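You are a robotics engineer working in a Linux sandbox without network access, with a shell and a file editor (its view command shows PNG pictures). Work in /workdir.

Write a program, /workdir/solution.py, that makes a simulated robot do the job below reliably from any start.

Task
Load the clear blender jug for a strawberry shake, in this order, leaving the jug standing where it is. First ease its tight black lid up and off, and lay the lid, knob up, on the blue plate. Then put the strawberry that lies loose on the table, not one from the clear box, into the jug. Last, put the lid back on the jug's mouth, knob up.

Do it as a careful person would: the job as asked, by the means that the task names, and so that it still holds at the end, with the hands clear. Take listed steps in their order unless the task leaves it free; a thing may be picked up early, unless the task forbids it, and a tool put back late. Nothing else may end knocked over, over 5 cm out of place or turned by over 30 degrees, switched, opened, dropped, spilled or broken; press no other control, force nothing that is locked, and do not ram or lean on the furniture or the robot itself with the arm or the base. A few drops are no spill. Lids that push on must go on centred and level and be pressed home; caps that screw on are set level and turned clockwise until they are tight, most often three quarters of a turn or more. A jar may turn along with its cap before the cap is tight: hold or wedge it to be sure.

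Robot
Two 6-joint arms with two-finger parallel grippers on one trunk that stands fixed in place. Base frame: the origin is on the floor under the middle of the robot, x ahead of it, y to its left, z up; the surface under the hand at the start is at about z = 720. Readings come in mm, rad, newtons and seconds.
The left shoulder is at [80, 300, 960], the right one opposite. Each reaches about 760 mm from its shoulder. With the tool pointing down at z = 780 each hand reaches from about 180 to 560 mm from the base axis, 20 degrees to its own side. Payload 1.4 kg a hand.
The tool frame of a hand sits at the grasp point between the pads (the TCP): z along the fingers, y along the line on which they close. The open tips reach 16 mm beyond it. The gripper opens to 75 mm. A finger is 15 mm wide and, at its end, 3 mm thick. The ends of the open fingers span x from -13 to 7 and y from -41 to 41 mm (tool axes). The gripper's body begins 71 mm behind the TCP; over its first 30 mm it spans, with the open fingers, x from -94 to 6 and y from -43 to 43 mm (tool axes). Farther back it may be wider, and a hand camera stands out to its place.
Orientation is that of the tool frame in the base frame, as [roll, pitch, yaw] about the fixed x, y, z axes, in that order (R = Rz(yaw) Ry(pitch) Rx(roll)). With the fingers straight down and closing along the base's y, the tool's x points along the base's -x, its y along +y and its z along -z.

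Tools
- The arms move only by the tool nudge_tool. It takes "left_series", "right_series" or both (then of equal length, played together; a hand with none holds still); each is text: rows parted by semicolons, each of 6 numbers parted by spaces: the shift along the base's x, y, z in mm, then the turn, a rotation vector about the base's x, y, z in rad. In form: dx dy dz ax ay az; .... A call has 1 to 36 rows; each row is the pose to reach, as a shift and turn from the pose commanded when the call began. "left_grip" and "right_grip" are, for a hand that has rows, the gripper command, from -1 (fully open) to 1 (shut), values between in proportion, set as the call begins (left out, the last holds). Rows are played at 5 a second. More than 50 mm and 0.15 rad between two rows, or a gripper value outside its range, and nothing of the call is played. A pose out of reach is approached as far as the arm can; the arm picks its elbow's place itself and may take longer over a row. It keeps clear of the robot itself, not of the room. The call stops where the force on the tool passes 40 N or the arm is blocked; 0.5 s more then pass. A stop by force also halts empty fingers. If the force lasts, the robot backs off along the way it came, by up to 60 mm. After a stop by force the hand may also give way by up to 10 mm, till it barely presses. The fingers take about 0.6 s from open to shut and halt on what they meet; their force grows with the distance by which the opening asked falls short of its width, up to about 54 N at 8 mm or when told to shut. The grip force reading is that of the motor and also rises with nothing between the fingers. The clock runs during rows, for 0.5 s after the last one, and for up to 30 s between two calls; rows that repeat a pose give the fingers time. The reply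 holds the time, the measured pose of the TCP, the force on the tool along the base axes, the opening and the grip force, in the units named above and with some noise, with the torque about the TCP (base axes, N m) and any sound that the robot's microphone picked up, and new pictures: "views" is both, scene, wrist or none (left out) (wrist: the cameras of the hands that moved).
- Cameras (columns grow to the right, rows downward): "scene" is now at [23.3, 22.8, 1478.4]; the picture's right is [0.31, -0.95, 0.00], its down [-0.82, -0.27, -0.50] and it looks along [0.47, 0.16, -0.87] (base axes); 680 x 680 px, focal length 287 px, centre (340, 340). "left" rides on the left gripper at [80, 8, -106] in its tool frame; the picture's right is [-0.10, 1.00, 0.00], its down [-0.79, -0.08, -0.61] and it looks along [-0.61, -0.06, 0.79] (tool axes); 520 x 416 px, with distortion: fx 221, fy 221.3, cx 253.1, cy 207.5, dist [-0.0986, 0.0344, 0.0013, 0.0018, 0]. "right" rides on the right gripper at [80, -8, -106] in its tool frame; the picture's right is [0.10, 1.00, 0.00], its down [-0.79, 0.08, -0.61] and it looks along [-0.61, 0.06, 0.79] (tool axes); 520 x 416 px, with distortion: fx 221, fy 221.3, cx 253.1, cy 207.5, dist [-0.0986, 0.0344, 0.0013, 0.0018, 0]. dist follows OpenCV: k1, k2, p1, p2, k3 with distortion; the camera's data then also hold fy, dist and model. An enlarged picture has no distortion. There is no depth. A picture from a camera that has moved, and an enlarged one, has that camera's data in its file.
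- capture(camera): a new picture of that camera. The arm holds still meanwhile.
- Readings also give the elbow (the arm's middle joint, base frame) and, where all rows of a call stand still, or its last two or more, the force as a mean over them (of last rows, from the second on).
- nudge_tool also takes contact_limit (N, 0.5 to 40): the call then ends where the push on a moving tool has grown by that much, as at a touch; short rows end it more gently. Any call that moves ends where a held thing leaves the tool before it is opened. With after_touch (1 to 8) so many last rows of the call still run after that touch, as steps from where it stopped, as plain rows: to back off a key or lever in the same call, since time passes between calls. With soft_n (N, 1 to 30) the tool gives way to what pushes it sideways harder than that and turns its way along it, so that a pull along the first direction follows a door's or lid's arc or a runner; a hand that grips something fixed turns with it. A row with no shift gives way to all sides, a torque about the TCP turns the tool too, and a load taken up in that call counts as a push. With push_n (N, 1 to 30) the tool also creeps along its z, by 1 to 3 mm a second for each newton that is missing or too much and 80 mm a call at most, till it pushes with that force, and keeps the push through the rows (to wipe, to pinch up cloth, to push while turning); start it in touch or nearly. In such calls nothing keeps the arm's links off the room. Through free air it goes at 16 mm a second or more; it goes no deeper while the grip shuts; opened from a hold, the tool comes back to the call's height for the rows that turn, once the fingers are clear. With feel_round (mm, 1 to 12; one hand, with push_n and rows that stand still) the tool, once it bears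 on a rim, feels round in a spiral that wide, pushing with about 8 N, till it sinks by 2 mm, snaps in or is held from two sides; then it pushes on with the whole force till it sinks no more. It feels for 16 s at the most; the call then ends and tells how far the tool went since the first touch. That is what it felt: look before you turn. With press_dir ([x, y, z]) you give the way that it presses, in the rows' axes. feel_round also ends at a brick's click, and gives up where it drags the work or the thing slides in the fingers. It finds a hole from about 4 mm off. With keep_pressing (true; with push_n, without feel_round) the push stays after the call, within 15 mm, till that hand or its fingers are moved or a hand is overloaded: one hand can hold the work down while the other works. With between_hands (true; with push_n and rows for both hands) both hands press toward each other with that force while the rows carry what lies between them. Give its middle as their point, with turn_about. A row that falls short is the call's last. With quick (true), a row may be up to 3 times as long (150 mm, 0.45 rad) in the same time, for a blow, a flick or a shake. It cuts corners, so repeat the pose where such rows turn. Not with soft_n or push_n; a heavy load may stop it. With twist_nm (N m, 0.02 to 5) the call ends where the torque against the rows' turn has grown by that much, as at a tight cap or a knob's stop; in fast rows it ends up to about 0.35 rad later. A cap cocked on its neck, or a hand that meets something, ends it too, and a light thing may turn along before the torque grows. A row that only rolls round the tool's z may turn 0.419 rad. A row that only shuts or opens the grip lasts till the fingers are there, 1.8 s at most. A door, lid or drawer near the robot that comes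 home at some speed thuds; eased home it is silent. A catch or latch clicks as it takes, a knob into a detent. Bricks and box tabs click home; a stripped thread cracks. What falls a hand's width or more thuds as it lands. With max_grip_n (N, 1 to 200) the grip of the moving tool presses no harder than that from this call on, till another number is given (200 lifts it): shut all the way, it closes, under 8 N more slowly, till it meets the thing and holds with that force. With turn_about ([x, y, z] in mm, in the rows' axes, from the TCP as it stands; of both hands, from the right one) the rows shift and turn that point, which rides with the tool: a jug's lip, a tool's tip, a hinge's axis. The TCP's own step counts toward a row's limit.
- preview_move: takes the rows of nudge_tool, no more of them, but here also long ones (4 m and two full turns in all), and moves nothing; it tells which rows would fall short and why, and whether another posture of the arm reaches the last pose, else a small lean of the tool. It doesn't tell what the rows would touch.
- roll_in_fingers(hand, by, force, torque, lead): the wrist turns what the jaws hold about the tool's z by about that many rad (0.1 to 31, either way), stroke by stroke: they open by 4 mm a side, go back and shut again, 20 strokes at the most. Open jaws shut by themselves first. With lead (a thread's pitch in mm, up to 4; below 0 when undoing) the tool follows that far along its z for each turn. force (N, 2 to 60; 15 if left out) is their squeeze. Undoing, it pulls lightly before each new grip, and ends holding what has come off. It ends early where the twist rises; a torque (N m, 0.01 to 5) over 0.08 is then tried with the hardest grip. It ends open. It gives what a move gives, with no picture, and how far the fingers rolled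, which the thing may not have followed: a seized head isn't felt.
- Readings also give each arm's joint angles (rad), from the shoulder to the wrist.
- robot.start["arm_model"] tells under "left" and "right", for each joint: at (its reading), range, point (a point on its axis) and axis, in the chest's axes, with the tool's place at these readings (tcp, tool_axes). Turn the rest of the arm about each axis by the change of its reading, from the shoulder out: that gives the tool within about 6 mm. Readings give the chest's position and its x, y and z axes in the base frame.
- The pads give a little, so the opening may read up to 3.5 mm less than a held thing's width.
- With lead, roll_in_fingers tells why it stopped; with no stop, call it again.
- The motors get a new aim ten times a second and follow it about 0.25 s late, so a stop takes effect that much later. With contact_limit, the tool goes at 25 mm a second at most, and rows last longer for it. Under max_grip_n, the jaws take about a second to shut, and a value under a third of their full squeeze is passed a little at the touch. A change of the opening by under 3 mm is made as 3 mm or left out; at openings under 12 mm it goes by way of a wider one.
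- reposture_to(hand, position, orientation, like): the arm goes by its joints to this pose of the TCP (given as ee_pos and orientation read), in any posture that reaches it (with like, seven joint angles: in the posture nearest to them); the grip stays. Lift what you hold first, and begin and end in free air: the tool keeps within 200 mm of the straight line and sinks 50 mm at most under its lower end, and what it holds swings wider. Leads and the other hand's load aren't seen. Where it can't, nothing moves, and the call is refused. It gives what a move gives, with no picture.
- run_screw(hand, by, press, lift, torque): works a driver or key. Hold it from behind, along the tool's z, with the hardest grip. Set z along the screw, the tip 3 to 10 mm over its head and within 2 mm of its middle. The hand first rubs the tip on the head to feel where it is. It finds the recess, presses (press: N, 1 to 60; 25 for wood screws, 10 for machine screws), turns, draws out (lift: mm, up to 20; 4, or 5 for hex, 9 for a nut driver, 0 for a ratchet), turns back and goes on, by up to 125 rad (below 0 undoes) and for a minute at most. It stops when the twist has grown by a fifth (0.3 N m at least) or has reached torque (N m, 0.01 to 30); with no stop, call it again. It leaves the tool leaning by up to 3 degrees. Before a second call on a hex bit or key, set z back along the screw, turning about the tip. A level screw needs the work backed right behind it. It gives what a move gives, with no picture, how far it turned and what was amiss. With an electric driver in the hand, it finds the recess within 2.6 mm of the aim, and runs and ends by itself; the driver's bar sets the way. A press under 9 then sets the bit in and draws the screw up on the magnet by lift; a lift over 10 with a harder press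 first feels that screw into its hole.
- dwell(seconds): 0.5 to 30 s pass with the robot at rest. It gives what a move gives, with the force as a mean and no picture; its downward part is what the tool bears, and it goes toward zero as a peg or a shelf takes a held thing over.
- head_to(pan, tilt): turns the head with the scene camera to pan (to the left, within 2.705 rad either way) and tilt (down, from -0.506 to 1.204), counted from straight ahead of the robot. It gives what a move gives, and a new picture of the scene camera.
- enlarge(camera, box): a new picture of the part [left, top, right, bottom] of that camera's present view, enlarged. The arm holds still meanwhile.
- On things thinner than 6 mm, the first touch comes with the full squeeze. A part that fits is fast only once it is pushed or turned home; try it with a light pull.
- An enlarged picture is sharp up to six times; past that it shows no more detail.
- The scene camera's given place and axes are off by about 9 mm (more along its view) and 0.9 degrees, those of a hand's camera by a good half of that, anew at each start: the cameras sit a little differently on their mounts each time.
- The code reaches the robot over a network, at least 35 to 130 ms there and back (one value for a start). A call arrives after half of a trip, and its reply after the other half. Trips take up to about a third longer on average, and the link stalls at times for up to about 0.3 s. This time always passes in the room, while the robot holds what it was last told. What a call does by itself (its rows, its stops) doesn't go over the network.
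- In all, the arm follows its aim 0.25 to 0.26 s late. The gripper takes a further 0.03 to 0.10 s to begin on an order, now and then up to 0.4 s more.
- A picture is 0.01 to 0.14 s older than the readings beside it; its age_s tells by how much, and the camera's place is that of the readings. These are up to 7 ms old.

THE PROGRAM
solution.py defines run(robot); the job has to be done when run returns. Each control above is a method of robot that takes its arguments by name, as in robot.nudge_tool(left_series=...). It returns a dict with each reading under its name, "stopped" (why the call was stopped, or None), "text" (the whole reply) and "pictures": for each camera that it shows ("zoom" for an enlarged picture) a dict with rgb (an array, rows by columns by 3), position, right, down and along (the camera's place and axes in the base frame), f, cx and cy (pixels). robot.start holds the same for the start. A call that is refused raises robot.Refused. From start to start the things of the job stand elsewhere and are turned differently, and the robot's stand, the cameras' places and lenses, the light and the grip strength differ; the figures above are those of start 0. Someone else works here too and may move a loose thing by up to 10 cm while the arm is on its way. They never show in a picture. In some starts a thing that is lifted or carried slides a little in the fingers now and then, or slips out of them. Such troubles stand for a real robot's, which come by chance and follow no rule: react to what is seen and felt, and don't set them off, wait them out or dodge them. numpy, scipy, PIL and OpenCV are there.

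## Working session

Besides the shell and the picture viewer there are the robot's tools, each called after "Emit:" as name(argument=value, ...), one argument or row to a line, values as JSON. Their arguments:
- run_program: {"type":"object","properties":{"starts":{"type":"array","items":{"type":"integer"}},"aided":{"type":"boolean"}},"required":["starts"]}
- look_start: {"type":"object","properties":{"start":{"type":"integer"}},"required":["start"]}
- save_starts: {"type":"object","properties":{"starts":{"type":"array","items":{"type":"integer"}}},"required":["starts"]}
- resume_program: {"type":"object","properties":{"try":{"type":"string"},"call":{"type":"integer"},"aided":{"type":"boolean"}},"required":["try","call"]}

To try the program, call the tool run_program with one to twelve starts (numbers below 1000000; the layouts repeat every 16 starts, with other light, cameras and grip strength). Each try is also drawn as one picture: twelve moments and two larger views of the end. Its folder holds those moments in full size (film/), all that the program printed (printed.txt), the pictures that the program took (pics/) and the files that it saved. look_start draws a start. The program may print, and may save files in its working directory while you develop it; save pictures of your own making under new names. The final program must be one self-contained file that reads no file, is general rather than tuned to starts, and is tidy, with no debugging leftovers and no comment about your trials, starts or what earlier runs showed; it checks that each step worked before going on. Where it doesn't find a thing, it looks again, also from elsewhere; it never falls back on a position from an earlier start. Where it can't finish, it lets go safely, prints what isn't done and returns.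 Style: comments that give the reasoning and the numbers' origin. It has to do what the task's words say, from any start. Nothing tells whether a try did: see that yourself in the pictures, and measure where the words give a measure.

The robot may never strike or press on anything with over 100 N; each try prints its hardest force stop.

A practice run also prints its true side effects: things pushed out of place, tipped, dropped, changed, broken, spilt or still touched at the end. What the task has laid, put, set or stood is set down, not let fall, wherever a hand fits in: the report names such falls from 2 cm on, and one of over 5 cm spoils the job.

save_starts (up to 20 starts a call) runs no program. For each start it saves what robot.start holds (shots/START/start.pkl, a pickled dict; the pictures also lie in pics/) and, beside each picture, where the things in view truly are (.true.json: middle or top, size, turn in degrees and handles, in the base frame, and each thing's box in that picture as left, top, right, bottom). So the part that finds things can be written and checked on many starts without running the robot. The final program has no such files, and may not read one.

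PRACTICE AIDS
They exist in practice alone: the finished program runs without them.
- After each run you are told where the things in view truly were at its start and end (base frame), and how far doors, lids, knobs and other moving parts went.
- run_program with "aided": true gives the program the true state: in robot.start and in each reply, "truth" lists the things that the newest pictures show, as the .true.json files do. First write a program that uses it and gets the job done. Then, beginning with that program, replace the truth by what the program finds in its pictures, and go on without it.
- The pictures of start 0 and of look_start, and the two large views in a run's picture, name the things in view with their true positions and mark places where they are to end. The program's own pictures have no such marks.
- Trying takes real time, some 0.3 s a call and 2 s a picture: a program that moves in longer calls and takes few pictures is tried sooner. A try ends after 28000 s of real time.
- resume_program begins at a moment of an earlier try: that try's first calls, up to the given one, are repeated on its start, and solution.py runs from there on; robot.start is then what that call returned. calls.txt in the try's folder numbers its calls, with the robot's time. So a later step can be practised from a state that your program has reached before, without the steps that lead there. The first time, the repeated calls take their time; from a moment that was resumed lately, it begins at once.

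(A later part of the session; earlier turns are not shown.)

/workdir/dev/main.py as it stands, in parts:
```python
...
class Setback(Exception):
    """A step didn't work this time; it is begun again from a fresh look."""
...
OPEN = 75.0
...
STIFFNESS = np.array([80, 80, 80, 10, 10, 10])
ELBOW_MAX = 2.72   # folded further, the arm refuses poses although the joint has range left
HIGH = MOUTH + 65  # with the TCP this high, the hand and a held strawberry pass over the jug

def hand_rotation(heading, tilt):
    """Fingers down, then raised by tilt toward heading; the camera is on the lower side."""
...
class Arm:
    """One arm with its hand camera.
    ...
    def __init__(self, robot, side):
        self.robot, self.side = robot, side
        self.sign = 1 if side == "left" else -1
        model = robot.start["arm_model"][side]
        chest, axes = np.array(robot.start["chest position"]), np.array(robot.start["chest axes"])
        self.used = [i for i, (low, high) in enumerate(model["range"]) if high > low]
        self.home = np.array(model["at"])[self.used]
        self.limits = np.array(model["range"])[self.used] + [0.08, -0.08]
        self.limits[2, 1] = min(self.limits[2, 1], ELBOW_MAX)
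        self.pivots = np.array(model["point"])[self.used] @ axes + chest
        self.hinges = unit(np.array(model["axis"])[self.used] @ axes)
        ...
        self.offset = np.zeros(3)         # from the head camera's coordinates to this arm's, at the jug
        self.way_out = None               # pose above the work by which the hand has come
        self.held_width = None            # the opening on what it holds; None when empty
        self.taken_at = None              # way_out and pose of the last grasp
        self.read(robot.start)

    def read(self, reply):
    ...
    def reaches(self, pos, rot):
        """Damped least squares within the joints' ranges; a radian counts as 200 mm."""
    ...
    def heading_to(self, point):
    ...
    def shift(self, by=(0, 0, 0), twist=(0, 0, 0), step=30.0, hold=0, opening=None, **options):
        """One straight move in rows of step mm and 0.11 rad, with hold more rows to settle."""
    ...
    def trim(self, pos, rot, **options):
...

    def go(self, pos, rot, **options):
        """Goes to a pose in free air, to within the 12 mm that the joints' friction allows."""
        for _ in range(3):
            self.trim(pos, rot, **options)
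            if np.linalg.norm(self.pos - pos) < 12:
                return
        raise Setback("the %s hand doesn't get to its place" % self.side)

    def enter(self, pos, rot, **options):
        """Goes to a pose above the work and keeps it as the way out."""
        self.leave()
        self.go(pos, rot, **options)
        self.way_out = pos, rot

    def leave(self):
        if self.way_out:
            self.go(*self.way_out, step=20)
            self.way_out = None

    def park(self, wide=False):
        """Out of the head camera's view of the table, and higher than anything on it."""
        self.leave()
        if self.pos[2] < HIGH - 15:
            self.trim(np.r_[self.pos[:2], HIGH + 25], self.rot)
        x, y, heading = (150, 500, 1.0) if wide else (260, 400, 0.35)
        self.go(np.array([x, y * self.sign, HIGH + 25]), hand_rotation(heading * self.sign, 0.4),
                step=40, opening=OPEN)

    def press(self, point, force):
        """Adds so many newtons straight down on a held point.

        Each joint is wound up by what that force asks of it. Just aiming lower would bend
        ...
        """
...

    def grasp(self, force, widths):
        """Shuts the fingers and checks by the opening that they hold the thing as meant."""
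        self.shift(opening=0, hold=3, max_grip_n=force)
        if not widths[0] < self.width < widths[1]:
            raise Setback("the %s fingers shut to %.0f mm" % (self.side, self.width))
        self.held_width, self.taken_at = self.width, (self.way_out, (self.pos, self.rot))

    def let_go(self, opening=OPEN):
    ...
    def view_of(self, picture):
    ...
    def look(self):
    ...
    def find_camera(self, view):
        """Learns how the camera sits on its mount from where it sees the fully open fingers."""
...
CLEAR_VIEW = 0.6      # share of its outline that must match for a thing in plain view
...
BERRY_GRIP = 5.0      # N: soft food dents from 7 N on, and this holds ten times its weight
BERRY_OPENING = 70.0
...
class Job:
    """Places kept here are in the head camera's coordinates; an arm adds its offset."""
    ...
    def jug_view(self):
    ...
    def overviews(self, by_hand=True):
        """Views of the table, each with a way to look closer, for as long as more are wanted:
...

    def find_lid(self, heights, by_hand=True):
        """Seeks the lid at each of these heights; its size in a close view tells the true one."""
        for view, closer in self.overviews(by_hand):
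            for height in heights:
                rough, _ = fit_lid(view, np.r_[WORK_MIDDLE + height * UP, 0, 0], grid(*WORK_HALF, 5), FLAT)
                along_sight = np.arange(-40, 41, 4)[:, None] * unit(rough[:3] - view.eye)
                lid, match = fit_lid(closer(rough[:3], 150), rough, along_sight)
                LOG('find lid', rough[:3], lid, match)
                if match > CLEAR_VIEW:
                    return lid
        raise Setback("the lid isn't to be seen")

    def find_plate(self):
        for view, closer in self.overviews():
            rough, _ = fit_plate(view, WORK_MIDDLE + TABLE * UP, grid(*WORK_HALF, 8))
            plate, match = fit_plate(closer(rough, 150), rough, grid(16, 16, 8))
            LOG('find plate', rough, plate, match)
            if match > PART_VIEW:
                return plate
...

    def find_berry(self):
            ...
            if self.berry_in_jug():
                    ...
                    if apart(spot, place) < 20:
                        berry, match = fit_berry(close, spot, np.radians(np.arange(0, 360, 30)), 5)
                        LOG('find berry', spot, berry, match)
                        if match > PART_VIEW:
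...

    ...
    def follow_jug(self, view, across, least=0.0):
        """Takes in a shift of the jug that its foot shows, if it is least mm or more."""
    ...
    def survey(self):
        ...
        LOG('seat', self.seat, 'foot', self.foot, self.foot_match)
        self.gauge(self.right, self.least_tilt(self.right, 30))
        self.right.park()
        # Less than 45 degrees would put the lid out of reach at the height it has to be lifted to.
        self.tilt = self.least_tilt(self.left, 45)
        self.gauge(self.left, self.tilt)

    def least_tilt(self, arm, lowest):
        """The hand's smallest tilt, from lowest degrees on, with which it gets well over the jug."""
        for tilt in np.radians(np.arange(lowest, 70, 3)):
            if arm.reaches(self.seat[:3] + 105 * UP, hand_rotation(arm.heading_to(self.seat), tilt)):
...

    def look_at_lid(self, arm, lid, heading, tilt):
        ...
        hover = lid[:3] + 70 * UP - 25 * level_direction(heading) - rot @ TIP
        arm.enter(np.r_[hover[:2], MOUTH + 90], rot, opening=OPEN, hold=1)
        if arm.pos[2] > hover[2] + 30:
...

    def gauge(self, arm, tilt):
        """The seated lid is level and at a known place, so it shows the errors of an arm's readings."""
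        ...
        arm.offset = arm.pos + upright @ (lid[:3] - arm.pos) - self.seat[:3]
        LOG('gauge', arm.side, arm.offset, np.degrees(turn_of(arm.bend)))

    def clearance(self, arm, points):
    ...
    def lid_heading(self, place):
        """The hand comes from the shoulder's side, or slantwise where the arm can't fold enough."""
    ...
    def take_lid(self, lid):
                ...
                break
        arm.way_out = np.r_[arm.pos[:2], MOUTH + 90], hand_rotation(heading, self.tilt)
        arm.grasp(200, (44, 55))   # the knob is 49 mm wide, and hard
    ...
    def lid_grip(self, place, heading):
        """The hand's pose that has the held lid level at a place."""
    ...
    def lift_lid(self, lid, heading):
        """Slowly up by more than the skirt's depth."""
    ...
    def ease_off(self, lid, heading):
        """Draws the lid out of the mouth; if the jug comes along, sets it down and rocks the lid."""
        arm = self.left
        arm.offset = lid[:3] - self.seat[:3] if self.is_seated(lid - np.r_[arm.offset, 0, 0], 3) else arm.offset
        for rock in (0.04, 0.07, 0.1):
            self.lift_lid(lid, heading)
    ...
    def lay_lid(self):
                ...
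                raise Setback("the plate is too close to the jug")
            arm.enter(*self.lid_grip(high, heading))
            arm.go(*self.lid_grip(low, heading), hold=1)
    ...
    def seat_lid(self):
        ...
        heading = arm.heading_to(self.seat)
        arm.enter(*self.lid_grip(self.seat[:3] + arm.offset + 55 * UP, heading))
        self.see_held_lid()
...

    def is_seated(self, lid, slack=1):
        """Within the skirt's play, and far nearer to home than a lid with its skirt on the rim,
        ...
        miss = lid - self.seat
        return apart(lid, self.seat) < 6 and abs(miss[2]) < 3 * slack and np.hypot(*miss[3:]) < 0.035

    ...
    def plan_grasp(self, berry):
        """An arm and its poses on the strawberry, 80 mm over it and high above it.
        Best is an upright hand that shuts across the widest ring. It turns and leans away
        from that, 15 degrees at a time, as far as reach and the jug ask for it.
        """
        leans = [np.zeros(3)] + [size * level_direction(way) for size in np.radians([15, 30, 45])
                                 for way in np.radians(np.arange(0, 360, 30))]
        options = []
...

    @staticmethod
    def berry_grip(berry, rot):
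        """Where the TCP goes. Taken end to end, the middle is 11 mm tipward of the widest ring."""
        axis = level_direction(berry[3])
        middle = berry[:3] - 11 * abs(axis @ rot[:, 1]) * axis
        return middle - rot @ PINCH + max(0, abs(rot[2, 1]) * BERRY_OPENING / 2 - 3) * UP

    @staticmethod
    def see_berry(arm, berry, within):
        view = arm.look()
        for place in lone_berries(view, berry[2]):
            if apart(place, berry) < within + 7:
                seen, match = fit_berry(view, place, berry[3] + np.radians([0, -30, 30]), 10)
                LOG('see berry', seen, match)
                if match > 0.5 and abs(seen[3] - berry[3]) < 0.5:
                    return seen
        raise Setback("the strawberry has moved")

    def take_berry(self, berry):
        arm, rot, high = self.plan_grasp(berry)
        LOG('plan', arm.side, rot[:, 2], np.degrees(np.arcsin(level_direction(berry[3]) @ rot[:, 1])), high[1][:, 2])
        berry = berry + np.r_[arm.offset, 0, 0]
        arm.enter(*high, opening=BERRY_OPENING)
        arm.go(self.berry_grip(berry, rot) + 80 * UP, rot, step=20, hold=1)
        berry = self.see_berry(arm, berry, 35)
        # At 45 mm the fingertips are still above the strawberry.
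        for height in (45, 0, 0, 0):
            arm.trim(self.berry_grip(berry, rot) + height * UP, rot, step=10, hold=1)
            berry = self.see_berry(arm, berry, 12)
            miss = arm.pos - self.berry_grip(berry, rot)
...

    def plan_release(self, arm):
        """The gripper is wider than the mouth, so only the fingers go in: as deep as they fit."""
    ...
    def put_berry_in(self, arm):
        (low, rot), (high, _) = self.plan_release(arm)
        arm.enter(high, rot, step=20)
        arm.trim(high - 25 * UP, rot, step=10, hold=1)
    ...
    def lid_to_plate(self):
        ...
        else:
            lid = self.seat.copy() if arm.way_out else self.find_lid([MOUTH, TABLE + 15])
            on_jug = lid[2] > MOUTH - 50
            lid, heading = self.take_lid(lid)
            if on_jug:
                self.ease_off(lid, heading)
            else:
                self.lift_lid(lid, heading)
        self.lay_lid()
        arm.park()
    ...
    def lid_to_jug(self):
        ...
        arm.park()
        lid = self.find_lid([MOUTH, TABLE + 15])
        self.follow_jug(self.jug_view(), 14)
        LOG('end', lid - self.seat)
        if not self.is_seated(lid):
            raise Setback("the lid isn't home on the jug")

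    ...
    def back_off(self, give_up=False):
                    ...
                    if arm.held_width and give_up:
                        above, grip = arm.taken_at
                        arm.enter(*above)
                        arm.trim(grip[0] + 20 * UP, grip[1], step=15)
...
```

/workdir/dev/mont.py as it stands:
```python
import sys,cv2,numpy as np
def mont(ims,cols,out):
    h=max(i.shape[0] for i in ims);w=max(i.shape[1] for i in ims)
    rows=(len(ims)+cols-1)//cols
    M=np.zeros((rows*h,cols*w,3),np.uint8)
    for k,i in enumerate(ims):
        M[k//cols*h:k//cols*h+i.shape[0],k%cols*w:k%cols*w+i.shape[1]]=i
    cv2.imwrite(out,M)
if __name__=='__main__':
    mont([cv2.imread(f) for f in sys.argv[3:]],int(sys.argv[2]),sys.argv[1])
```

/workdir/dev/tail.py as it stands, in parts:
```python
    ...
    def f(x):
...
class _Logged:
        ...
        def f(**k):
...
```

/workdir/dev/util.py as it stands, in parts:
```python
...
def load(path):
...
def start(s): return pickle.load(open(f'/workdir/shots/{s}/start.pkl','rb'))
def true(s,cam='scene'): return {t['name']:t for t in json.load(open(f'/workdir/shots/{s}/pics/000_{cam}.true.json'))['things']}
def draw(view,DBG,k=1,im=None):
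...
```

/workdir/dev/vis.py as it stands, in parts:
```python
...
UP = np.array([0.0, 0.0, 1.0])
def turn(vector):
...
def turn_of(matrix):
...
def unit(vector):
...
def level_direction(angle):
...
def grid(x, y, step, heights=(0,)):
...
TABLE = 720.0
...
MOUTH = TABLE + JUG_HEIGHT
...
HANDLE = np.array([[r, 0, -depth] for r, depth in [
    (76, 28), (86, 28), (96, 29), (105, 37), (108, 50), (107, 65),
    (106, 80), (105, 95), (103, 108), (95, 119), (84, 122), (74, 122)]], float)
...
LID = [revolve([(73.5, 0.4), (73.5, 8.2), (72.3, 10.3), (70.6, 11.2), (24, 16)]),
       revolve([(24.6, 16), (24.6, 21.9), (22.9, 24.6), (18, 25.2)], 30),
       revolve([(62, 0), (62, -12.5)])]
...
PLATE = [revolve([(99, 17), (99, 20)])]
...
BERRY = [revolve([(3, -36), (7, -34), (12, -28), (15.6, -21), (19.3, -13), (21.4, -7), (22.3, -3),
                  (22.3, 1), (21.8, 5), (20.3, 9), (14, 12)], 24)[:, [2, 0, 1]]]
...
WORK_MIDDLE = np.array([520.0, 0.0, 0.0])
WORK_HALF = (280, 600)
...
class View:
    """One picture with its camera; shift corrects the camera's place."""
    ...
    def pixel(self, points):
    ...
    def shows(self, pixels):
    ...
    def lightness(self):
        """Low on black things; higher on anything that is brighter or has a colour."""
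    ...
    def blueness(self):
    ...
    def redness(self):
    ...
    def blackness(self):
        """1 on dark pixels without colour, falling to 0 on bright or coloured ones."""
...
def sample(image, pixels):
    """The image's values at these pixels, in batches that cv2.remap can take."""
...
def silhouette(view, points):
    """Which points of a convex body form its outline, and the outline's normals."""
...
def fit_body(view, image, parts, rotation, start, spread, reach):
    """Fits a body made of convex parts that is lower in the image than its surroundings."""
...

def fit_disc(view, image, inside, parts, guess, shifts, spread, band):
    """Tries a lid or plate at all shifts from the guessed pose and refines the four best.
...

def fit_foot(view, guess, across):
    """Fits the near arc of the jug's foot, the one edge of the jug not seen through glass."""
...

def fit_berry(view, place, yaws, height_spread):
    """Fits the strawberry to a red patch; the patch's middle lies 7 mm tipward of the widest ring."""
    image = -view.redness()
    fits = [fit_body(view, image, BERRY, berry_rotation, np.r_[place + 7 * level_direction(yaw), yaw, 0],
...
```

View /workdir/dev/m.png

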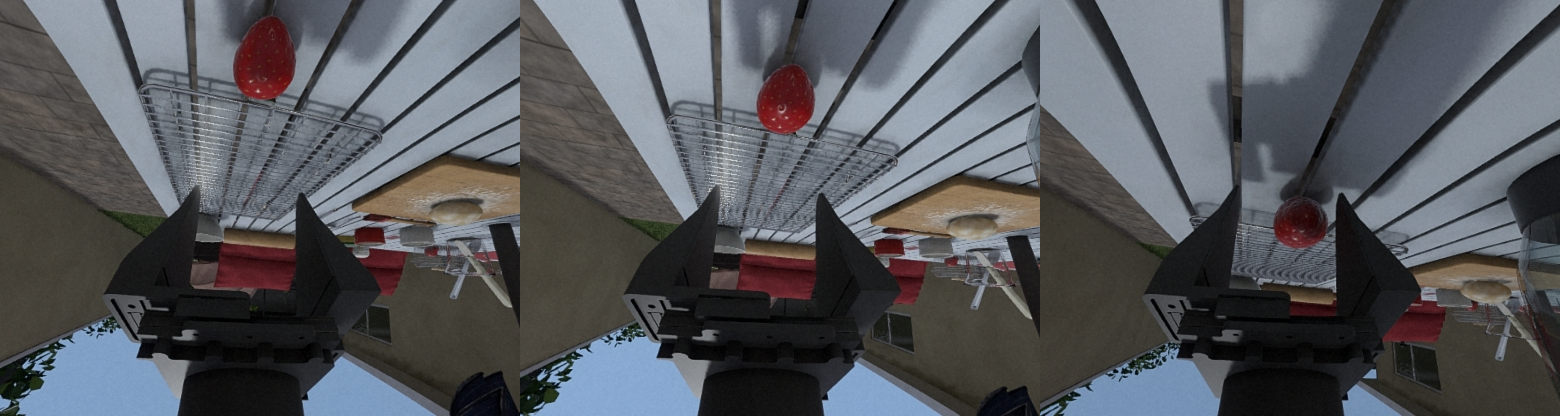

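```bash
cd /workdir/dev && cat > t.py <<'EOF'
from util import *
exec(open('vis.py').read()); exec(open('main.py').read())
def LOG(*a): print(a[1],a[2],round(a[3],2),end=' | ')
def LOG_OUTLINE(*a): pass
class R: pass
for s in range(16):
  r=R(); r.start=start(s); print(s,end=' ')
  for side in ('left','right'):
    a=Arm(r,side); a.find_camera(a.view_of(r.start['pictures'][side]))
  print()
EOF
python3 t.py; grep -h "^gauge\|^camera" ../runs/01[12]*/log.txt
```

```text
0 left [ 0.28 -2.41 -5.31] 0.95 | right [-1.44 -1.43  1.39] 0.94 | 
1 left [ 1.74 -2.81  2.1 ] 0.92 | right [-13.65  -0.65  12.27] 0.94 | 
2 left [ 6.6   2.79 -2.14] 0.91 | right [ 2.43  2.37 -7.13] 0.91 | 
3 left [ 3.98 -4.07 -0.06] 0.94 | right [-0.54 -1.27 -1.64] 0.95 | 
4 left [-0.91 -1.03  0.6 ] 1.0 | right [-1.06 -1.24  2.18] 0.97 | 
5 left [-1.04  0.13  1.08] 0.97 | right [-8.95  1.39 15.5 ] 0.97 | 
6 left [-2.61 -2.16 -0.74] 0.92 | right [ 1.59 -1.35 -6.2 ] 0.98 | 
7 left [  9.99  -2.14 -10.51] 0.82 | right [ 3.97 -3.48 -6.02] 0.98 | 
8 left [-5.68  1.29 11.51] 0.97 | right [-1.28 -5.66  0.35] 0.97 | 
9 left [ 0.4   2.38 -1.74] 0.97 | right [-1.13 -0.53 -4.8 ] 0.98 | 
10 left [ 2.9   2.98 -1.14] 0.94 | right [ 0.83 -1.97 -7.52] 0.95 | 
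11 left [-0.99 -6.77 -3.79] 0.92 | right [-2.58  2.59  3.37] 0.91 | 
12 left [-4.    8.58  5.89] 0.95 | right [ 5.48 -1.53 -5.05] 0.86 | 
13 left [ 4.43  5.24 -6.62] 0.95 | right [ 5.16 -5.67 -2.49] 0.94 | 
14 left [-7.03 -0.63  4.06] 0.95 | right [ 4.85  1.58 -0.96] 0.92 | 
15 left [ 0.31 -3.46  3.13] 0.98 | right [-0.86 -1.23 -3.79] 0.97 | 
camera left [ 0.3 -2.4 -5.3] 0.95
camera right [-1.4 -1.4  1.4] 0.94
camera left [ 6.6  2.8 -2.1] 0.91
camera right [ 2.4  2.4 -7.1] 0.91
camera left [-0.9 -1.   0.6] 1.00
camera right [-1.1 -1.2  2.2] 0.97
camera left [ 0.4  2.4 -1.7] 0.97
camera right [-1.1 -0.5 -4.8] 0.98
camera left [ 1.7 -2.8  2.1] 0.92
camera right [-13.7  -0.7  12.3] 0.94
gauge right [  6.3  -8.1 -14.6] [ 0.7 -4.8 -0.7]
gauge left [ 3.3  0.6 -3.4] [-0.3 -1.3  0.3]
camera left [ 4.  -4.1 -0.1] 0.94
camera right [-0.5 -1.3 -1.6] 0.95
gauge right [-9.   0.9  1.7] [-2.   1.   1.2]
gauge left [-7.7 -1.5 -4.1] [-2.6 -1.7  2.7]
camera left [-1.   0.1  1.1] 0.97
camera right [-9.   1.4 15.5] 0.97
gauge right [4.8 5.7 8.6] [-0.7  2.8  0.7]
gauge left [ 8.9 -5.9  0.2] [ 0.4 -0.2 -0.4]
camera left [-2.6 -2.2 -0.7] 0.92
camera right [ 1.6 -1.4 -6.2] 0.98
gauge right [-6.4 -0.5  3.2] [ 1.7  1.1 -1. ]
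gauge left [-4.  -6.  -1.3] [-1.5  0.   1.5]
```

```bash
cd /workdir/dev && cp vis.py old/vis_b.py && cp main.py old/main_b.py && cat > ed.py <<'EOF'
def edit(fn, pairs):
    s=open(fn).read()
    for a,b in pairs:
        assert s.count(a)==1,(s.count(a),a)
        s=s.replace(a,b)
    open(fn,'w').write(s)
def between(fn,a,b,new):
    s=open(fn).read(); i=s.index(a); j=s.index(b,i) if b else len(s)
    open(fn,'w').write(s[:i]+new+s[j:])
EOF
python3 - <<'EOF'
from ed import *
between('vis.py','def fit_disc(','def fit_foot(','''def seek_body(view, image, inside, parts, rotation, guess, shifts, spread, band):
    """Tries a body at all shifts from the guessed pose and refines the four best.

    A place scores where the image rises across the outline (sampled band mm to either side)
    and has the right colour, told by inside, within it.
    """
    soft = cv2.GaussianBlur(image, (0, 0), max(0.6, 0.25 * band * view.f[0] / np.linalg.norm(guess[:3] - view.eye)))
    body = parts[0] @ rotation(guess).T
    index, _ = silhouette(view, body + guess[:3])
    rim = body[index][np.linspace(0, len(index) - 1, 40).astype(int)]
    spokes = rim - rim.mean(0)
    places = guess[:3] + shifts[:, None] + rim
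    inner, outer = view.pixel(places - band * unit(spokes)), view.pixel(places + band * unit(spokes))
    rise = np.clip((sample(soft, outer) - sample(soft, inner)) / 0.4, 0, 1)
    core = sample(inside, view.pixel((places - 0.4 * spokes)[:, ::2])).mean(1)
    score = np.where(view.shows(outer), rise * sample(inside, inner), 0.2).mean(1) * (0.5 + 0.5 * core)
    fits = []
    for _ in range(min(4, len(shifts))):
        best = shifts[np.argmax(score)]
        score[np.linalg.norm(shifts - best, axis=1) < 1.5 * band] = -1
        fits.append(fit_body(view, image, parts, rotation, guess + np.r_[best, 0, 0], spread, 1.6 * band))
    return max(fits, key=lambda fit: fit[1])


HERE = np.zeros((1, 3))             # no shifts: the guess is only refined
FREE = (10, 10, 10, 0.08, 0.08)     # spread of a disc whose height and lean are open
FLAT = (10, 10, 0.1, 0.001, 0.001)  # and of one that lies level at a known height


def fit_lid(view, guess, shifts, spread=FREE):
    return seek_body(view, view.lightness(), view.blackness(), LID, lid_rotation, guess, shifts, spread, band=5)


def fit_plate(view, guess, shifts):
    blue = view.blueness()   # about 0.6 on the plate; at most 0.25 on white in bluish light
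    pose, match = seek_body(view, -blue, np.clip((blue - 0.25) / 0.15, 0, 1), PLATE, lid_rotation,
                            np.r_[guess, 0, 0], shifts, FLAT, band=8)
    return pose[:3], match


def fit_berry(view, guess, shifts, height_spread):
    red = view.redness()   # about 0.65 on a strawberry; at most 0.25 on wood
    return seek_body(view, -red, np.clip((red - 0.25) / 0.15, 0, 1), BERRY, berry_rotation,
                     guess, shifts, (10, 10, height_spread, 0.4, 0.1), band=5)


''')
between('vis.py','\n\ndef fit_berry(view, place',None,'')
edit('main.py',[
('''ELBOW_MAX = 2.72   # folded further, the arm refuses poses although the joint has range left
''','''# Straighter than this, a sticking elbow makes the hand overshoot by centimetres; folded
# further, the arm refuses poses although the joint has range left.
ELBOW = (0.65, 2.72)
'''),
('self.limits[2, 1] = min(self.limits[2, 1], ELBOW_MAX)','self.limits[2] = ELBOW'),
('''        self.way_out = None               # pose above the work by which the hand has come
''','''        self.way_in = []                  # poses above the work by which the hand has come
'''),
('# way_out and pose of the last grasp','# way_in and pose of the last grasp'),
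('''self.held_width, self.taken_at = self.width, (self.way_out, (self.pos, self.rot))''','''self.held_width, self.taken_at = self.width, (list(self.way_in), (self.pos, self.rot))'''),
('''        self.shift(opening=0, hold=3, max_grip_n=force)
        if not widths[0] < self.width < widths[1]:
            raise Setback("the %s fingers shut to %.0f mm" % (self.side, self.width))
''','''        opening = self.width
        self.shift(opening=0, hold=3, max_grip_n=force)
        if not widths[0] < self.width < widths[1]:
            self.let_go(opening)
            raise Setback("the %s fingers found no proper hold" % self.side)
'''),
])
between('main.py','    def go(self','    def press(','''    def go(self, pos, rot, **options):
        """Goes to a pose in free air. The joints' friction leaves it 5 to 12 mm off, rarely 25."""
        for _ in range(3):
            self.trim(pos, rot, **options)
            if np.linalg.norm(self.pos - pos) < 12:
                return
        if np.linalg.norm(self.pos - pos) > 25:
            raise Setback("the %s hand doesn't get to its place" % self.side)

    def enter(self, *poses, **options):
        """Goes through poses above the work and keeps them as the way out."""
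        self.leave()
        for pose in poses:
            self.go(*pose, **options)
            self.way_in.append(pose)

    def leave(self):
        while self.way_in:
            self.go(*self.way_in[-1], step=20)
            self.way_in.pop()

    def park(self, wide=False):
        """Out of the head camera's view of the table, and higher than anything on it."""
        self.leave()
        if self.pos[2] < HIGH - 40:
            self.trim(np.r_[self.pos[:2], HIGH], self.rot)
        x, y, heading = (150, 500, 1.0) if wide else (260, 400, 0.35)
        self.go(np.array([x, y * self.sign, HIGH + 25]), hand_rotation(heading * self.sign, 0.4),
                step=40, opening=OPEN)

''')
between('main.py','    def find_lid(','    def find_plate(','''    def find_lid(self, heights, by_hand=True):
        """Seeks the lid at each of these heights; its size in a close view tells the true one."""
        for view, closer in self.overviews(by_hand):
            for height in heights:
                rough, _ = fit_lid(view, np.r_[WORK_MIDDLE + height * UP, 0, 0], grid(*WORK_HALF, 5), FLAT)
                close = closer(rough[:3], 150)
                # Down at the table it is first tried lying flat: its shadow would pull a free fit askew.
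                lid, match = fit_lid(close, rough, HERE, FLAT)
                LOG('flat lid', rough[:3], lid, match)
                if height < MOUTH and match > 0.45:
                    return lid
                lid, match = fit_lid(close, rough, np.arange(-40, 41, 4)[:, None] * unit(rough[:3] - view.eye))
                LOG('find lid', lid, match)
                if match > CLEAR_VIEW:
                    return lid
        raise Setback("the lid isn't to be seen")

''')
edit('main.py',[
('''                        berry, match = fit_berry(close, spot, np.radians(np.arange(0, 360, 30)), 5)
''','''                        # The patch's middle lies 7 mm tipward of the widest ring.
                        fits = [fit_berry(close, np.r_[spot + 7 * level_direction(yaw), yaw, 0], HERE, 5)
                                for yaw in np.radians(np.arange(0, 360, 30))]
                        berry, match = max(fits, key=lambda fit: fit[1])
'''),
('''        self.gauge(self.right, self.least_tilt(self.right, 30))
        self.right.park()
        # Less than 45 degrees would put the lid out of reach at the height it has to be lifted to.
        self.tilt = self.least_tilt(self.left, 45)
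        self.gauge(self.left, self.tilt)
''','''        # At 45 degrees or more, the fingertips' slanted ends lie flat against the low knob.
        self.tilt = self.least_tilt(self.left, 45)
        self.gauge(self.right, self.least_tilt(self.right, 30))
        self.gauge(self.left, self.tilt)
        if not self.is_seated(self.find_lid([MOUTH], by_hand=False)):
            raise Setback("the jug has moved while the arms took its measure")
'''),
('np.radians(np.arange(lowest, 70, 3))','np.radians(np.arange(lowest, 76, 3))'),
('''        arm.enter(np.r_[hover[:2], MOUTH + 90], rot, opening=OPEN, hold=1)''','''        arm.enter((np.r_[hover[:2], MOUTH + 90], rot), opening=OPEN, hold=1)'''),
('''        LOG('gauge', arm.side, arm.offset, np.degrees(turn_of(arm.bend)))
''','''        LOG('gauge', arm.side, arm.offset, np.degrees(turn_of(arm.bend)), np.degrees(tilt))
        arm.park()
'''),
('''        arm.way_out = np.r_[arm.pos[:2], MOUTH + 90], hand_rotation(heading, self.tilt)''','''        arm.way_in = [(np.r_[arm.pos[:2], MOUTH + 90], hand_rotation(heading, self.tilt))]'''),
('''        arm.offset = lid[:3] - self.seat[:3] if self.is_seated(lid - np.r_[arm.offset, 0, 0], 3) else arm.offset
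''','''        self.follow_jug(self.jug_view(), 50)
        # Where the lid sits now is where this arm has to bring it back to.
        arm.offset = lid[:3] - self.seat[:3]
'''),
('arm.enter(*self.lid_grip(high, heading))','arm.enter(self.lid_grip(high, heading))'),
('arm.enter(*self.lid_grip(self.seat[:3] + arm.offset + 55 * UP, heading))','arm.enter(self.lid_grip(self.seat[:3] + arm.offset + 55 * UP, heading))'),
('def is_seated(self, lid, slack=1):','def is_seated(self, lid):'),
('abs(miss[2]) < 3 * slack','abs(miss[2]) < 3'),
('arm.enter(high, rot, step=20)','arm.enter((high, rot), step=20)'),
('''            lid = self.seat.copy() if arm.way_out else self.find_lid([MOUTH, TABLE + 15])
            on_jug = lid[2] > MOUTH - 50
            lid, heading = self.take_lid(lid)
            if on_jug:
                self.ease_off(lid, heading)
            else:
                self.lift_lid(lid, heading)
''','''            lid = self.find_lid([MOUTH, TABLE + 15])
            self.follow_jug(self.jug_view(), 110, least=15)
            lift = self.ease_off if self.is_seated(lid) else self.lift_lid
            lift(*self.take_lid(lid))
'''),
('''                        above, grip = arm.taken_at
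                        arm.enter(*above)''','''                        way_in, grip = arm.taken_at
                        arm.enter(*way_in)'''),
('''        leans = [np.zeros(3)] + [size * level_direction(way) for size in np.radians([15, 30, 45])
''','''        leans = [np.zeros(3)] + [size * level_direction(way) for size in np.radians([12, 22, 30, 35, 40])
'''),
('''        that, 15 degrees at a time, as far as reach and the jug ask for it.''' if 0 else '''        from that, 15 degrees at a time, as far as reach and the jug ask for it.''','''        from that as far as reach and the jug ask for it; leant by more than 40 degrees, its
        camera would come within 25 mm of the table.'''),
])
between('main.py','    @staticmethod\n    def see_berry','    def plan_release(','''    @staticmethod
    def see_berry(arm, berry, within):
        steps = range(-within, within + 1, 5)
        seen, match = fit_berry(arm.look(), berry, grid(within, within, 5, steps), 10)
        LOG('see berry', seen, match)
        if match < CLEAR_VIEW or abs(seen[3] - berry[3]) > 0.4:
            raise Setback("the strawberry has moved")
        return seen

    def take_berry(self, berry):
        arm, rot, high = self.plan_grasp(berry)
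        LOG('plan', arm.side, rot[:, 2], np.degrees(np.arcsin(level_direction(berry[3]) @ rot[:, 1])), high[1][:, 2])
        berry = berry + np.r_[arm.offset, 0, 0]
        arm.enter(high, (self.berry_grip(berry, rot) + 80 * UP, rot), opening=BERRY_OPENING, step=25, hold=1)
        berry = self.see_berry(arm, berry, 35)
        # At 45 mm the fingertips are still above the strawberry.
        for height in (45, 20, 0, 0, 0, 0):
            arm.trim(self.berry_grip(berry, rot) + height * UP, rot, step=10, hold=1)
            berry = self.see_berry(arm, berry, 10)
            miss = arm.pos - self.berry_grip(berry, rot)
            LOG('miss', miss)
            if np.hypot(*miss[:2]) < 4 and miss[2] < 4:
                break
        arm.way_in[-1] = arm.pos + 80 * UP, rot
        arm.grasp(BERRY_GRIP, (39, 58))   # under 39 mm the pads are on the taper
        arm.trim(arm.pos + 30 * UP, rot, step=8)
        return arm

''')
EOF
grep -n "way_out" main.py; cat > t.py <<'EOF'
from util import *
import time
exec(open('vis.py').read()); exec(open('main.py').read())
def LOG(*a):
    if a[0]=='release': print('rel',np.round(a[1:]),end=' ')
def LOG_OUTLINE(*a): pass
for n,g in ((70,[626,-140,726]),(111,[626,-140,726]),(113,[611,-142,711])):
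    v=View(load(f'../runs/012_start1/pics/{n:03d}_right.png')); t=time.time()
    b,m=fit_berry(v,np.r_[g,.1,.14],grid(35,35,5,range(-35,36,5)),10); print('   ',b[:3],np.degrees(b[3:]),m,time.time()-t)
class R: pass
rng=np.random.default_rng(0)
for s in range(16):
    r=R(); r.start=start(s); J=Job(r); T=true(s)
    J.seat=np.r_[T['blender lid']['centre'][:2],925,0,0]; J.handle=HANDLE@turn(np.radians(T['blender jug']['yaw'])*UP).T
    print(s,end=' ')
    for a in J.arms: a.offset=np.array([10,0,5.]); a.bend=turn([0,-0.05,0])
    try:
        J.tilt=J.least_tilt(J.left,45); print('tilt',round(np.degrees(J.tilt)),round(np.degrees(J.least_tilt(J.right,30))),end=' ')
        for p in (J.seat[:3],np.r_[T['side plate']['centre'][:2],739]): print(round(np.degrees(J.lid_heading(p+J.left.offset)-J.left.heading_to(p))),end=' ')
        b=np.r_[T['strawberry']['centre'],np.radians(T['strawberry']['yaw']),0]; t=time.time()
        arm,rot,high=J.plan_grasp(b); print(arm.side,'lean',round(np.degrees(np.arccos(-rot[2,2]))),'skew',round(np.degrees(np.arcsin(level_direction(b[3])@rot[:,1]))),'%.1fs'%(time.time()-t),end=' ')
        arm.held_width=43; t=time.time(); J.plan_release(arm); print('%.1fs'%(time.time()-t))
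    except Setback as e: print('SETBACK',e)
EOF
python3 t.py
```

```text
    [ 598.83 -147.29  688.7 ] [ 1.66 11.55] 0.925 0.08078145980834961
    [ 622.21 -140.22  706.86] [ 0.52 14.33] 0.975 0.057351112365722656
    [ 655.46 -129.9   752.48] [-7.41  7.41] 0.46875 0.06103777885437012
0 tilt 45 33 1 0 right lean 0 skew 0 0.1s rel [25. 30.  0. 12.] 1.0s
1 tilt 45 48 1 0 right lean 35 skew 1 1.1s rel [10. 45.  0.  0.] 3.0s
2 tilt 57 66 0 0 right lean 0 skew 0 0.1s rel [-5. 65.  0.  0.] 6.2s
3 tilt 45 33 1 1 right lean 12 skew 0 0.1s rel [25. 30.  0. 12.] 1.0s
4 tilt 45 30 1 1 right lean 12 skew 0 0.1s rel [25. 25.  0.  0.] 0.9s
5 tilt 51 51 0 0 right lean 0 skew 0 0.1s rel [ 5. 50.  0.  0.] 3.9s
6 tilt 45 30 1 0 right lean 0 skew 0 0.1s rel [25. 15.  0.  0.] 0.8s
7 tilt 45 39 1 0 right lean 0 skew 0 0.1s rel [20. 35.  0. 12.] 1.5s
8 tilt 45 30 1 0 right lean 0 skew 0 0.1s rel [25. 25.  0.  0.] 0.9s
9 tilt 51 30 1 0 right lean 0 skew 0 0.1s rel [25. 20.  0.  0.] 0.9s
10 tilt 51 33 1 0 right lean 0 skew 0 0.1s rel [25. 30.  0. 12.] 1.0s
11 tilt 48 36 1 0 right lean 22 skew 0 0.2s rel [20. 35.  0. 12.] 1.5s
12 tilt 45 30 1 0 right lean 0 skew 0 0.1s rel [25. 25.  0.  0.] 0.9s
13 tilt 45 54 0 0 right lean 12 skew 0 0.1s rel [ 5. 50.  0.  0.] 4.0s
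14 tilt 45 36 1 0 right lean 0 skew 0 0.1s rel [20. 30.  0.  0.] 1.5s
15 tilt 45 39 1 0 right lean 12 skew 0 0.1s rel [15. 35.  0.  0.] 2.1s
```

```bash
cd /workdir/dev && cat > t3.py <<'EOF'
from util import *
exec(open('vis.py').read()); exec(open('main.py').read())
DBG={}
def LOG(*a): pass
def LOG_OUTLINE(p,a): DBG['px']=p; DBG['agree']=a
class R: pass
r=R(); r.start=start(1); a=Arm(r,'right'); a.camera_shift=-np.array([-13.65,-0.65,12.27]); a.bend=turn(np.radians([0.7,-4.8,-0.7]))
L=pickle.load(open('../runs/012_start1/log.pkl','rb'))
ims=[]
for n,c,g in ((70,60,[626,-140,726]),(111,95,[626,-140,726]),(113,97,[611,-142,711])):
    a.read(L[c-1][2]); pic=L[c][2]['pictures']['right']; 
    k=[f for f in glob.glob('../runs/012_start1/pics/*right.png') if np.allclose(load(f)['position'],pic['position'],atol=.11)][0]
    v=a.view_of(load(k))
    b,m=fit_berry(v,np.r_[g,.1,.14],grid(35,35,5,range(-35,36,5)),10); print(k[-13:],b[:3],np.degrees(b[3:]),m,np.linalg.norm(b[:3]-v.eye))
    fit_body(v,-v.redness(),BERRY,berry_rotation,b,(.1,.1,.1,.001,.001),1); ims.append(draw(v,DBG,2)[:640,300:740])
mont(ims,3,'m.png')
EOF
python3 t3.py
```

```text
070_right.png [ 589.49 -149.17  691.89] [2.16 9.09] 0.925 190.1711948699494
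111_right.png [ 611.8  -141.75  711.42] [ 1.22 10.25] 0.975 192.29922961899643
113_right.png [ 648.11 -128.64  757.66] [1.6  7.64] 0.46875 186.1232517263219
```

View /workdir/dev/m.png

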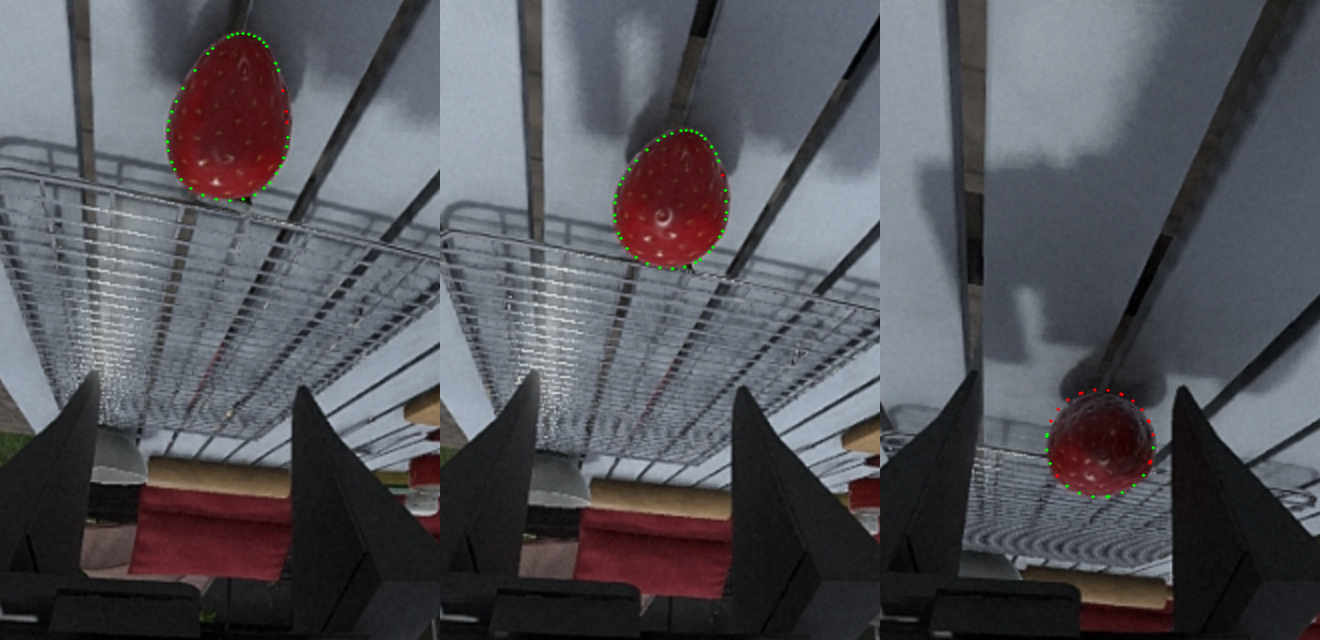

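```bash
cd /workdir/dev && cat > t3.py <<'EOF'
from util import *
exec(open('vis.py').read())
import sys
def implied(pic,side):
    s=1 if side=='left' else -1
    A=Rotation.from_matrix([[-0.10*s,1,0],[-0.79,-0.08*s,-0.61],[-0.61,-0.06*s,0.79]]).as_matrix()
    B=Rotation.from_matrix([pic['right'],pic['down'],pic['along']]).as_matrix()
    R=B.T@A
    return np.array(pic['position'])-R@[80,8*s,-106],R
for run in sys.argv[1:]:
  L=pickle.load(open(f'../runs/{run}/log.pkl','rb'))
  for i,(n,k,r) in enumerate(L):
    if n=='capture' and k['camera']!='scene':
        side=k['camera']; j=i-1
        while L[j][0]!='nudge_tool': j-=1
        p,R=implied(r['pictures'][side],side); q=L[j][2]
        R0=Rotation.from_euler('xyz',q[side+'_orientation']).as_matrix()
        print(run[-7:],i,side,np.array(q[side+'_ee_pos']),'moved',p-q[side+'_ee_pos'],np.degrees(turn_of(R@R0.T)),'age',r['pictures'][side].get('age_s'),np.array(q[side+'_joint angles']))
print(r.keys(), L[60][2]['text'])
EOF
python3 t3.py 012_start1
```

```text
_start1 11 right [ 490.6   25.3 1018.2] moved [ 2.82  3.22 -0.61] [ 0.17  0.03 -0.09] age 0.04 [0.65 0.57 0.   1.07 0.77 1.57 0.  ]
_start1 15 left [ 485.    65.5 1012.4] moved [-0.4   0.27  0.37] [-0.04  0.01  0.13] age 0.027 [0.5  0.29 0.   1.52 0.55 1.57 0.  ]
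_start1 18 left [ 492.1   59.  1016.8] moved [-0.48  0.6   0.44] [-0.06  0.08  0.06] age 0.042 [ 0.51  0.33  0.    1.44  0.6   1.56 -0.  ]
_start1 20 left [510.3  49.8 978.6] moved [-0.46  0.25  0.42] [-0.06  0.11 -0.01] age 0.021 [0.5  0.44 0.   1.43 0.52 1.56 0.  ]
_start1 22 left [515.3  48.2 967.8] moved [-0.36  0.35  0.2 ] [-0.03  0.08  0.08] age 0.045 [0.5  0.45 0.   1.47 0.45 1.56 0.01]
_start1 24 left [515.1  52.9 955.2] moved [-0.03  0.81  0.41] [-0.05  0.03  0.11] age 0.048 [ 0.49  0.45  0.    1.52  0.41  1.55 -0.  ]
_start1 26 left [515.8  53.8 955.5] moved [-0.42  0.41  0.14] [-0.09  0.1  -0.04] age 0.02 [ 0.49  0.45  0.    1.52  0.41  1.55 -0.  ]
_start1 36 left [492.8 428.9 827.7] moved [-0.29  0.74  0.49] [-0.08 -0.03  0.02] age 0.037 [-0.3   0.43  0.    2.13 -0.19  1.55  0.  ]
_start1 60 right [ 621.  -141.5  795.5] moved [ 3.25  1.28 -4.1 ] [ 0.13  0.13 -0.08] age 0.03 [0.3  1.4  0.   0.29 1.05 1.7  0.17]
_start1 84 right [ 622.6 -141.9  795.3] moved [ 2.4   1.24 -4.34] [ 0.05  0.31 -0.03] age 0.045 [0.3  1.37 0.   0.37 1.   1.7  0.17]
_start1 95 right [ 619.8 -143.   797.9] moved [ 4.67  1.82 -0.37] [ 0.26 -0.46 -0.08] age 0.019 [0.3  1.31 0.   0.48 0.95 1.7  0.17]
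_start1 97 right [ 611.1 -142.7  766. ] moved [ 2.77  1.12 -3.81] [ 0.09  0.2  -0.12] age 0.044 [0.3  1.17 0.   0.89 0.64 1.7  0.17]
_start1 108 right [ 621.6 -140.3  801.3] moved [ 3.82  1.23 -1.97] [ 0.16 -0.15 -0.12] age 0.039 [0.3  1.29 0.   0.49 0.94 1.7  0.17]
_start1 110 right [ 605.1 -144.6  759.9] moved [ 3.46  1.09 -2.36] [ 0.15 -0.02 -0.05] age 0.018 [0.3  1.18 0.   0.89 0.65 1.7  0.17]
_start1 135 right [ 616.7 -141.9  796.8] moved [ 3.74  1.33 -1.73] [ 0.16 -0.14 -0.1 ] age 0.037 [0.3  1.31 0.   0.47 0.97 1.7  0.17]
_start1 137 right [ 613.7 -141.9  764.9] moved [ 1.31  0.68 -4.15] [ 0.04  0.51 -0.1 ] age 0.016 [0.3  1.18 0.   0.88 0.62 1.69 0.17]
dict_keys(['stopped', 'text', 't', 'left_ee_pos', 'left_orientation', 'left_wrist_force', 'left_torque', 'left_gripper_width', 'left_gripper_force', 'left_joint angles', 'left_elbow', 'right_ee_pos', 'right_orientation', 'right_wrist_force', 'right_torque', 'right_gripper_width', 'right_gripper_force', 'right_joint angles', 'right_elbow', "right joints allow a turn about the tool's z of", 'chest position', 'chest axes', 'head pan, tilt', 'truth', 'pictures']) taken
```

```bash
cd /workdir/dev && cat > t3.py <<'EOF'
from util import *
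exec(open('vis.py').read())
# re-project every picture into a level virtual camera by its given pose
ims=[]
for f in sorted(glob.glob('../runs/012_start1/pics/*_right.png'))[2:]:
    v=View(load(f))
    u,w=np.meshgrid(np.arange(400),np.arange(300))
    d=level_direction(0.3)+((u-200)/200.)[...,None]*level_direction(0.3-np.pi/2)-((w-80)/200.)[...,None]*UP
    px=v.pixel(v.eye+d*1000).astype(np.float32)
    im=cv2.remap(v.rgb[:,:,::-1].copy(),px,None,cv2.INTER_LINEAR); im=np.clip(im*1.5,0,255).astype(np.uint8)
    cv2.line(im,(0,80),(400,80),(0,255,0),1); cv2.putText(im,f[-13:-10],(5,290),0,.6,(0,255,255),2); ims.append(im)
    print(f[-13:],v.eye,v.axes[2])
mont(ims,4,'m.png')
EOF
python3 t3.py
```

```text
070_right.png [ 509.7 -156.   857.2] [ 0.87  0.12 -0.49]
098_right.png [ 510.1 -156.6  856.1] [ 0.87  0.12 -0.48]
111_right.png [ 508.8 -157.1  861.3] [ 0.87  0.12 -0.47]
113_right.png [ 496.2 -158.2  822. ] [ 0.89  0.13 -0.44]
126_right.png [ 509.3 -155.7  862.1] [ 0.88  0.13 -0.46]
128_right.png [ 492.3 -160.3  820. ] [ 0.88  0.13 -0.46]
156_right.png [ 505.9 -156.3  860.9] [ 0.87  0.12 -0.49]
159_right.png [ 497.1 -158.5  819.9] [ 0.89  0.13 -0.44]
```

View /workdir/dev/m.png

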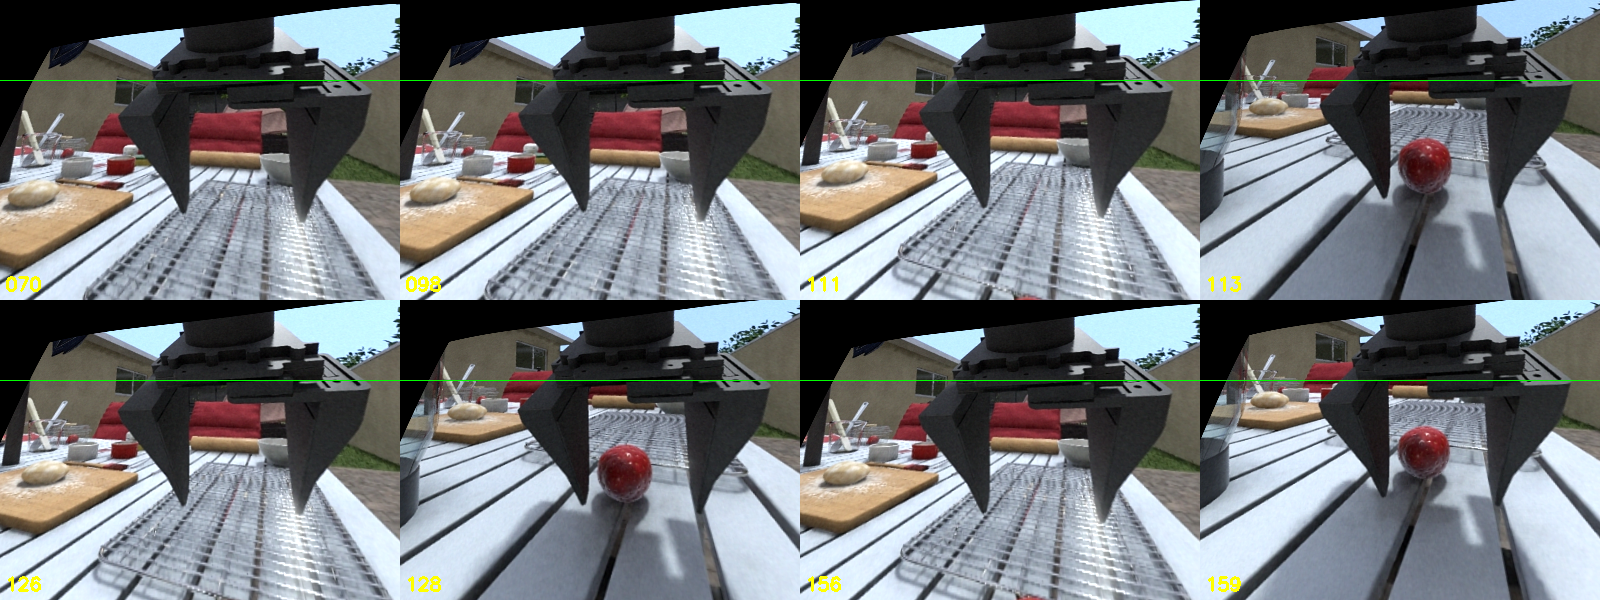

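```bash
cd /workdir/dev && cat > exp1.py <<'EOF'

ELBOW=(0.15,2.72)
def run(robot):
    J=Job(robot)
    for arm in J.arms:
        arm.find_camera(arm.view_of(robot.start["pictures"][arm.side])); arm.park()
    J.seat=J.find_lid([MOUTH],by_hand=False); J.seat[2]=MOUTH
    for arm in J.arms[::-1]:
        h=arm.heading_to(J.seat); lid=np.r_[J.seat[:3],0,0]
        seq=[(25,t) for t in (60,52,45,40,36,33,30,36,45,60)]+[(90,t) for t in (45,35,25,15,10,5,15,35)]+[(150,t) for t in (35,20,5,-5,5,20)]
        for back,t in seq:
            rot=hand_rotation(h,np.radians(t)); p=J.seat[:3]+80*UP-back*level_direction(h)
            if not arm.reaches(p,rot): continue
            arm.trim(p,rot,hold=2)
            r=robot.dwell(seconds=0.5); arm.read(r)
            l,m=fit_lid(arm.look(),np.r_[J.seat[:3],lid[3:]],grid(48,48,4,range(-50,51,5)))
            if m>.6: lid=l
            lean=np.r_[l[3:],0]
            LOG('EXP',arm.side,back,t,'q',(arm.joints*100).round().astype(int),'err',l[:3]-J.seat[:3],'pitch %.1f roll %.1f'%(np.degrees(lean@level_direction(h+np.pi/2)),np.degrees(lean@level_direction(h))),m,np.array(r[arm.side+'_torque'])*10)
        arm.park()
EOF
cd /workdir; cat dev/vis.py dev/main.py dev/exp1.py dev/tail.py > solution.py
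```

```text
(no output)
```

Emit:
run_program(
  starts=[1,5],
  aided=true,
)

```text
start 1: the program ran to its end; ended at 109 s after 113 calls; force stops 0; side effects: none; picture: runs/013_start1/film.png
truly, at the start (base frame, mm): blender lid middle [518.0, 47.0, 932.0], turned 112.0 degrees; side plate middle [487.0, 416.0, 730.0], turned 113.0 degrees; strawberry middle [615.0, -133.0, 742.0], turned 8.0 degrees; blender jug middle [509.0, 70.0, 823.0], turned 112.0 degrees; dough ball middle [805.0, 282.0, 753.0]; pastry board middle [800.0, 280.0, 728.0], turned -88.0 degrees
truly, at the end (base frame, mm): blender lid middle [518.0, 47.0, 932.0], turned 112.0 degrees; side plate middle [487.0, 416.0, 730.0], turned 113.0 degrees; strawberry middle [615.0, -133.0, 742.0], turned 8.0 degrees; blender jug middle [509.0, 70.0, 823.0], turned 112.0 degrees

start 5: the program ran to its end; ended at 96 s after 92 calls; force stops 0; side effects: none; picture: runs/013_start5/film.png
truly, at the start (base frame, mm): blender lid middle [580.0, 0.0, 932.0], turned -90.0 degrees; side plate middle [435.0, 322.0, 730.0], turned 54.0 degrees; strawberry middle [422.0, -108.0, 742.0], turned 147.0 degrees; blender jug middle [580.0, -25.0, 823.0], turned -90.0 degrees; dough ball middle [755.0, 232.0, 753.0]; pastry board middle [750.0, 230.0, 728.0], turned -88.0 degrees
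truly, at the end (base frame, mm): blender lid middle [580.0, 0.0, 932.0], turned -90.0 degrees; side plate middle [435.0, 322.0, 730.0], turned 54.0 degrees; strawberry middle [422.0, -108.0, 742.0], turned 147.0 degrees; blender jug middle [580.0, -25.0, 823.0], turned -90.0 degrees
```

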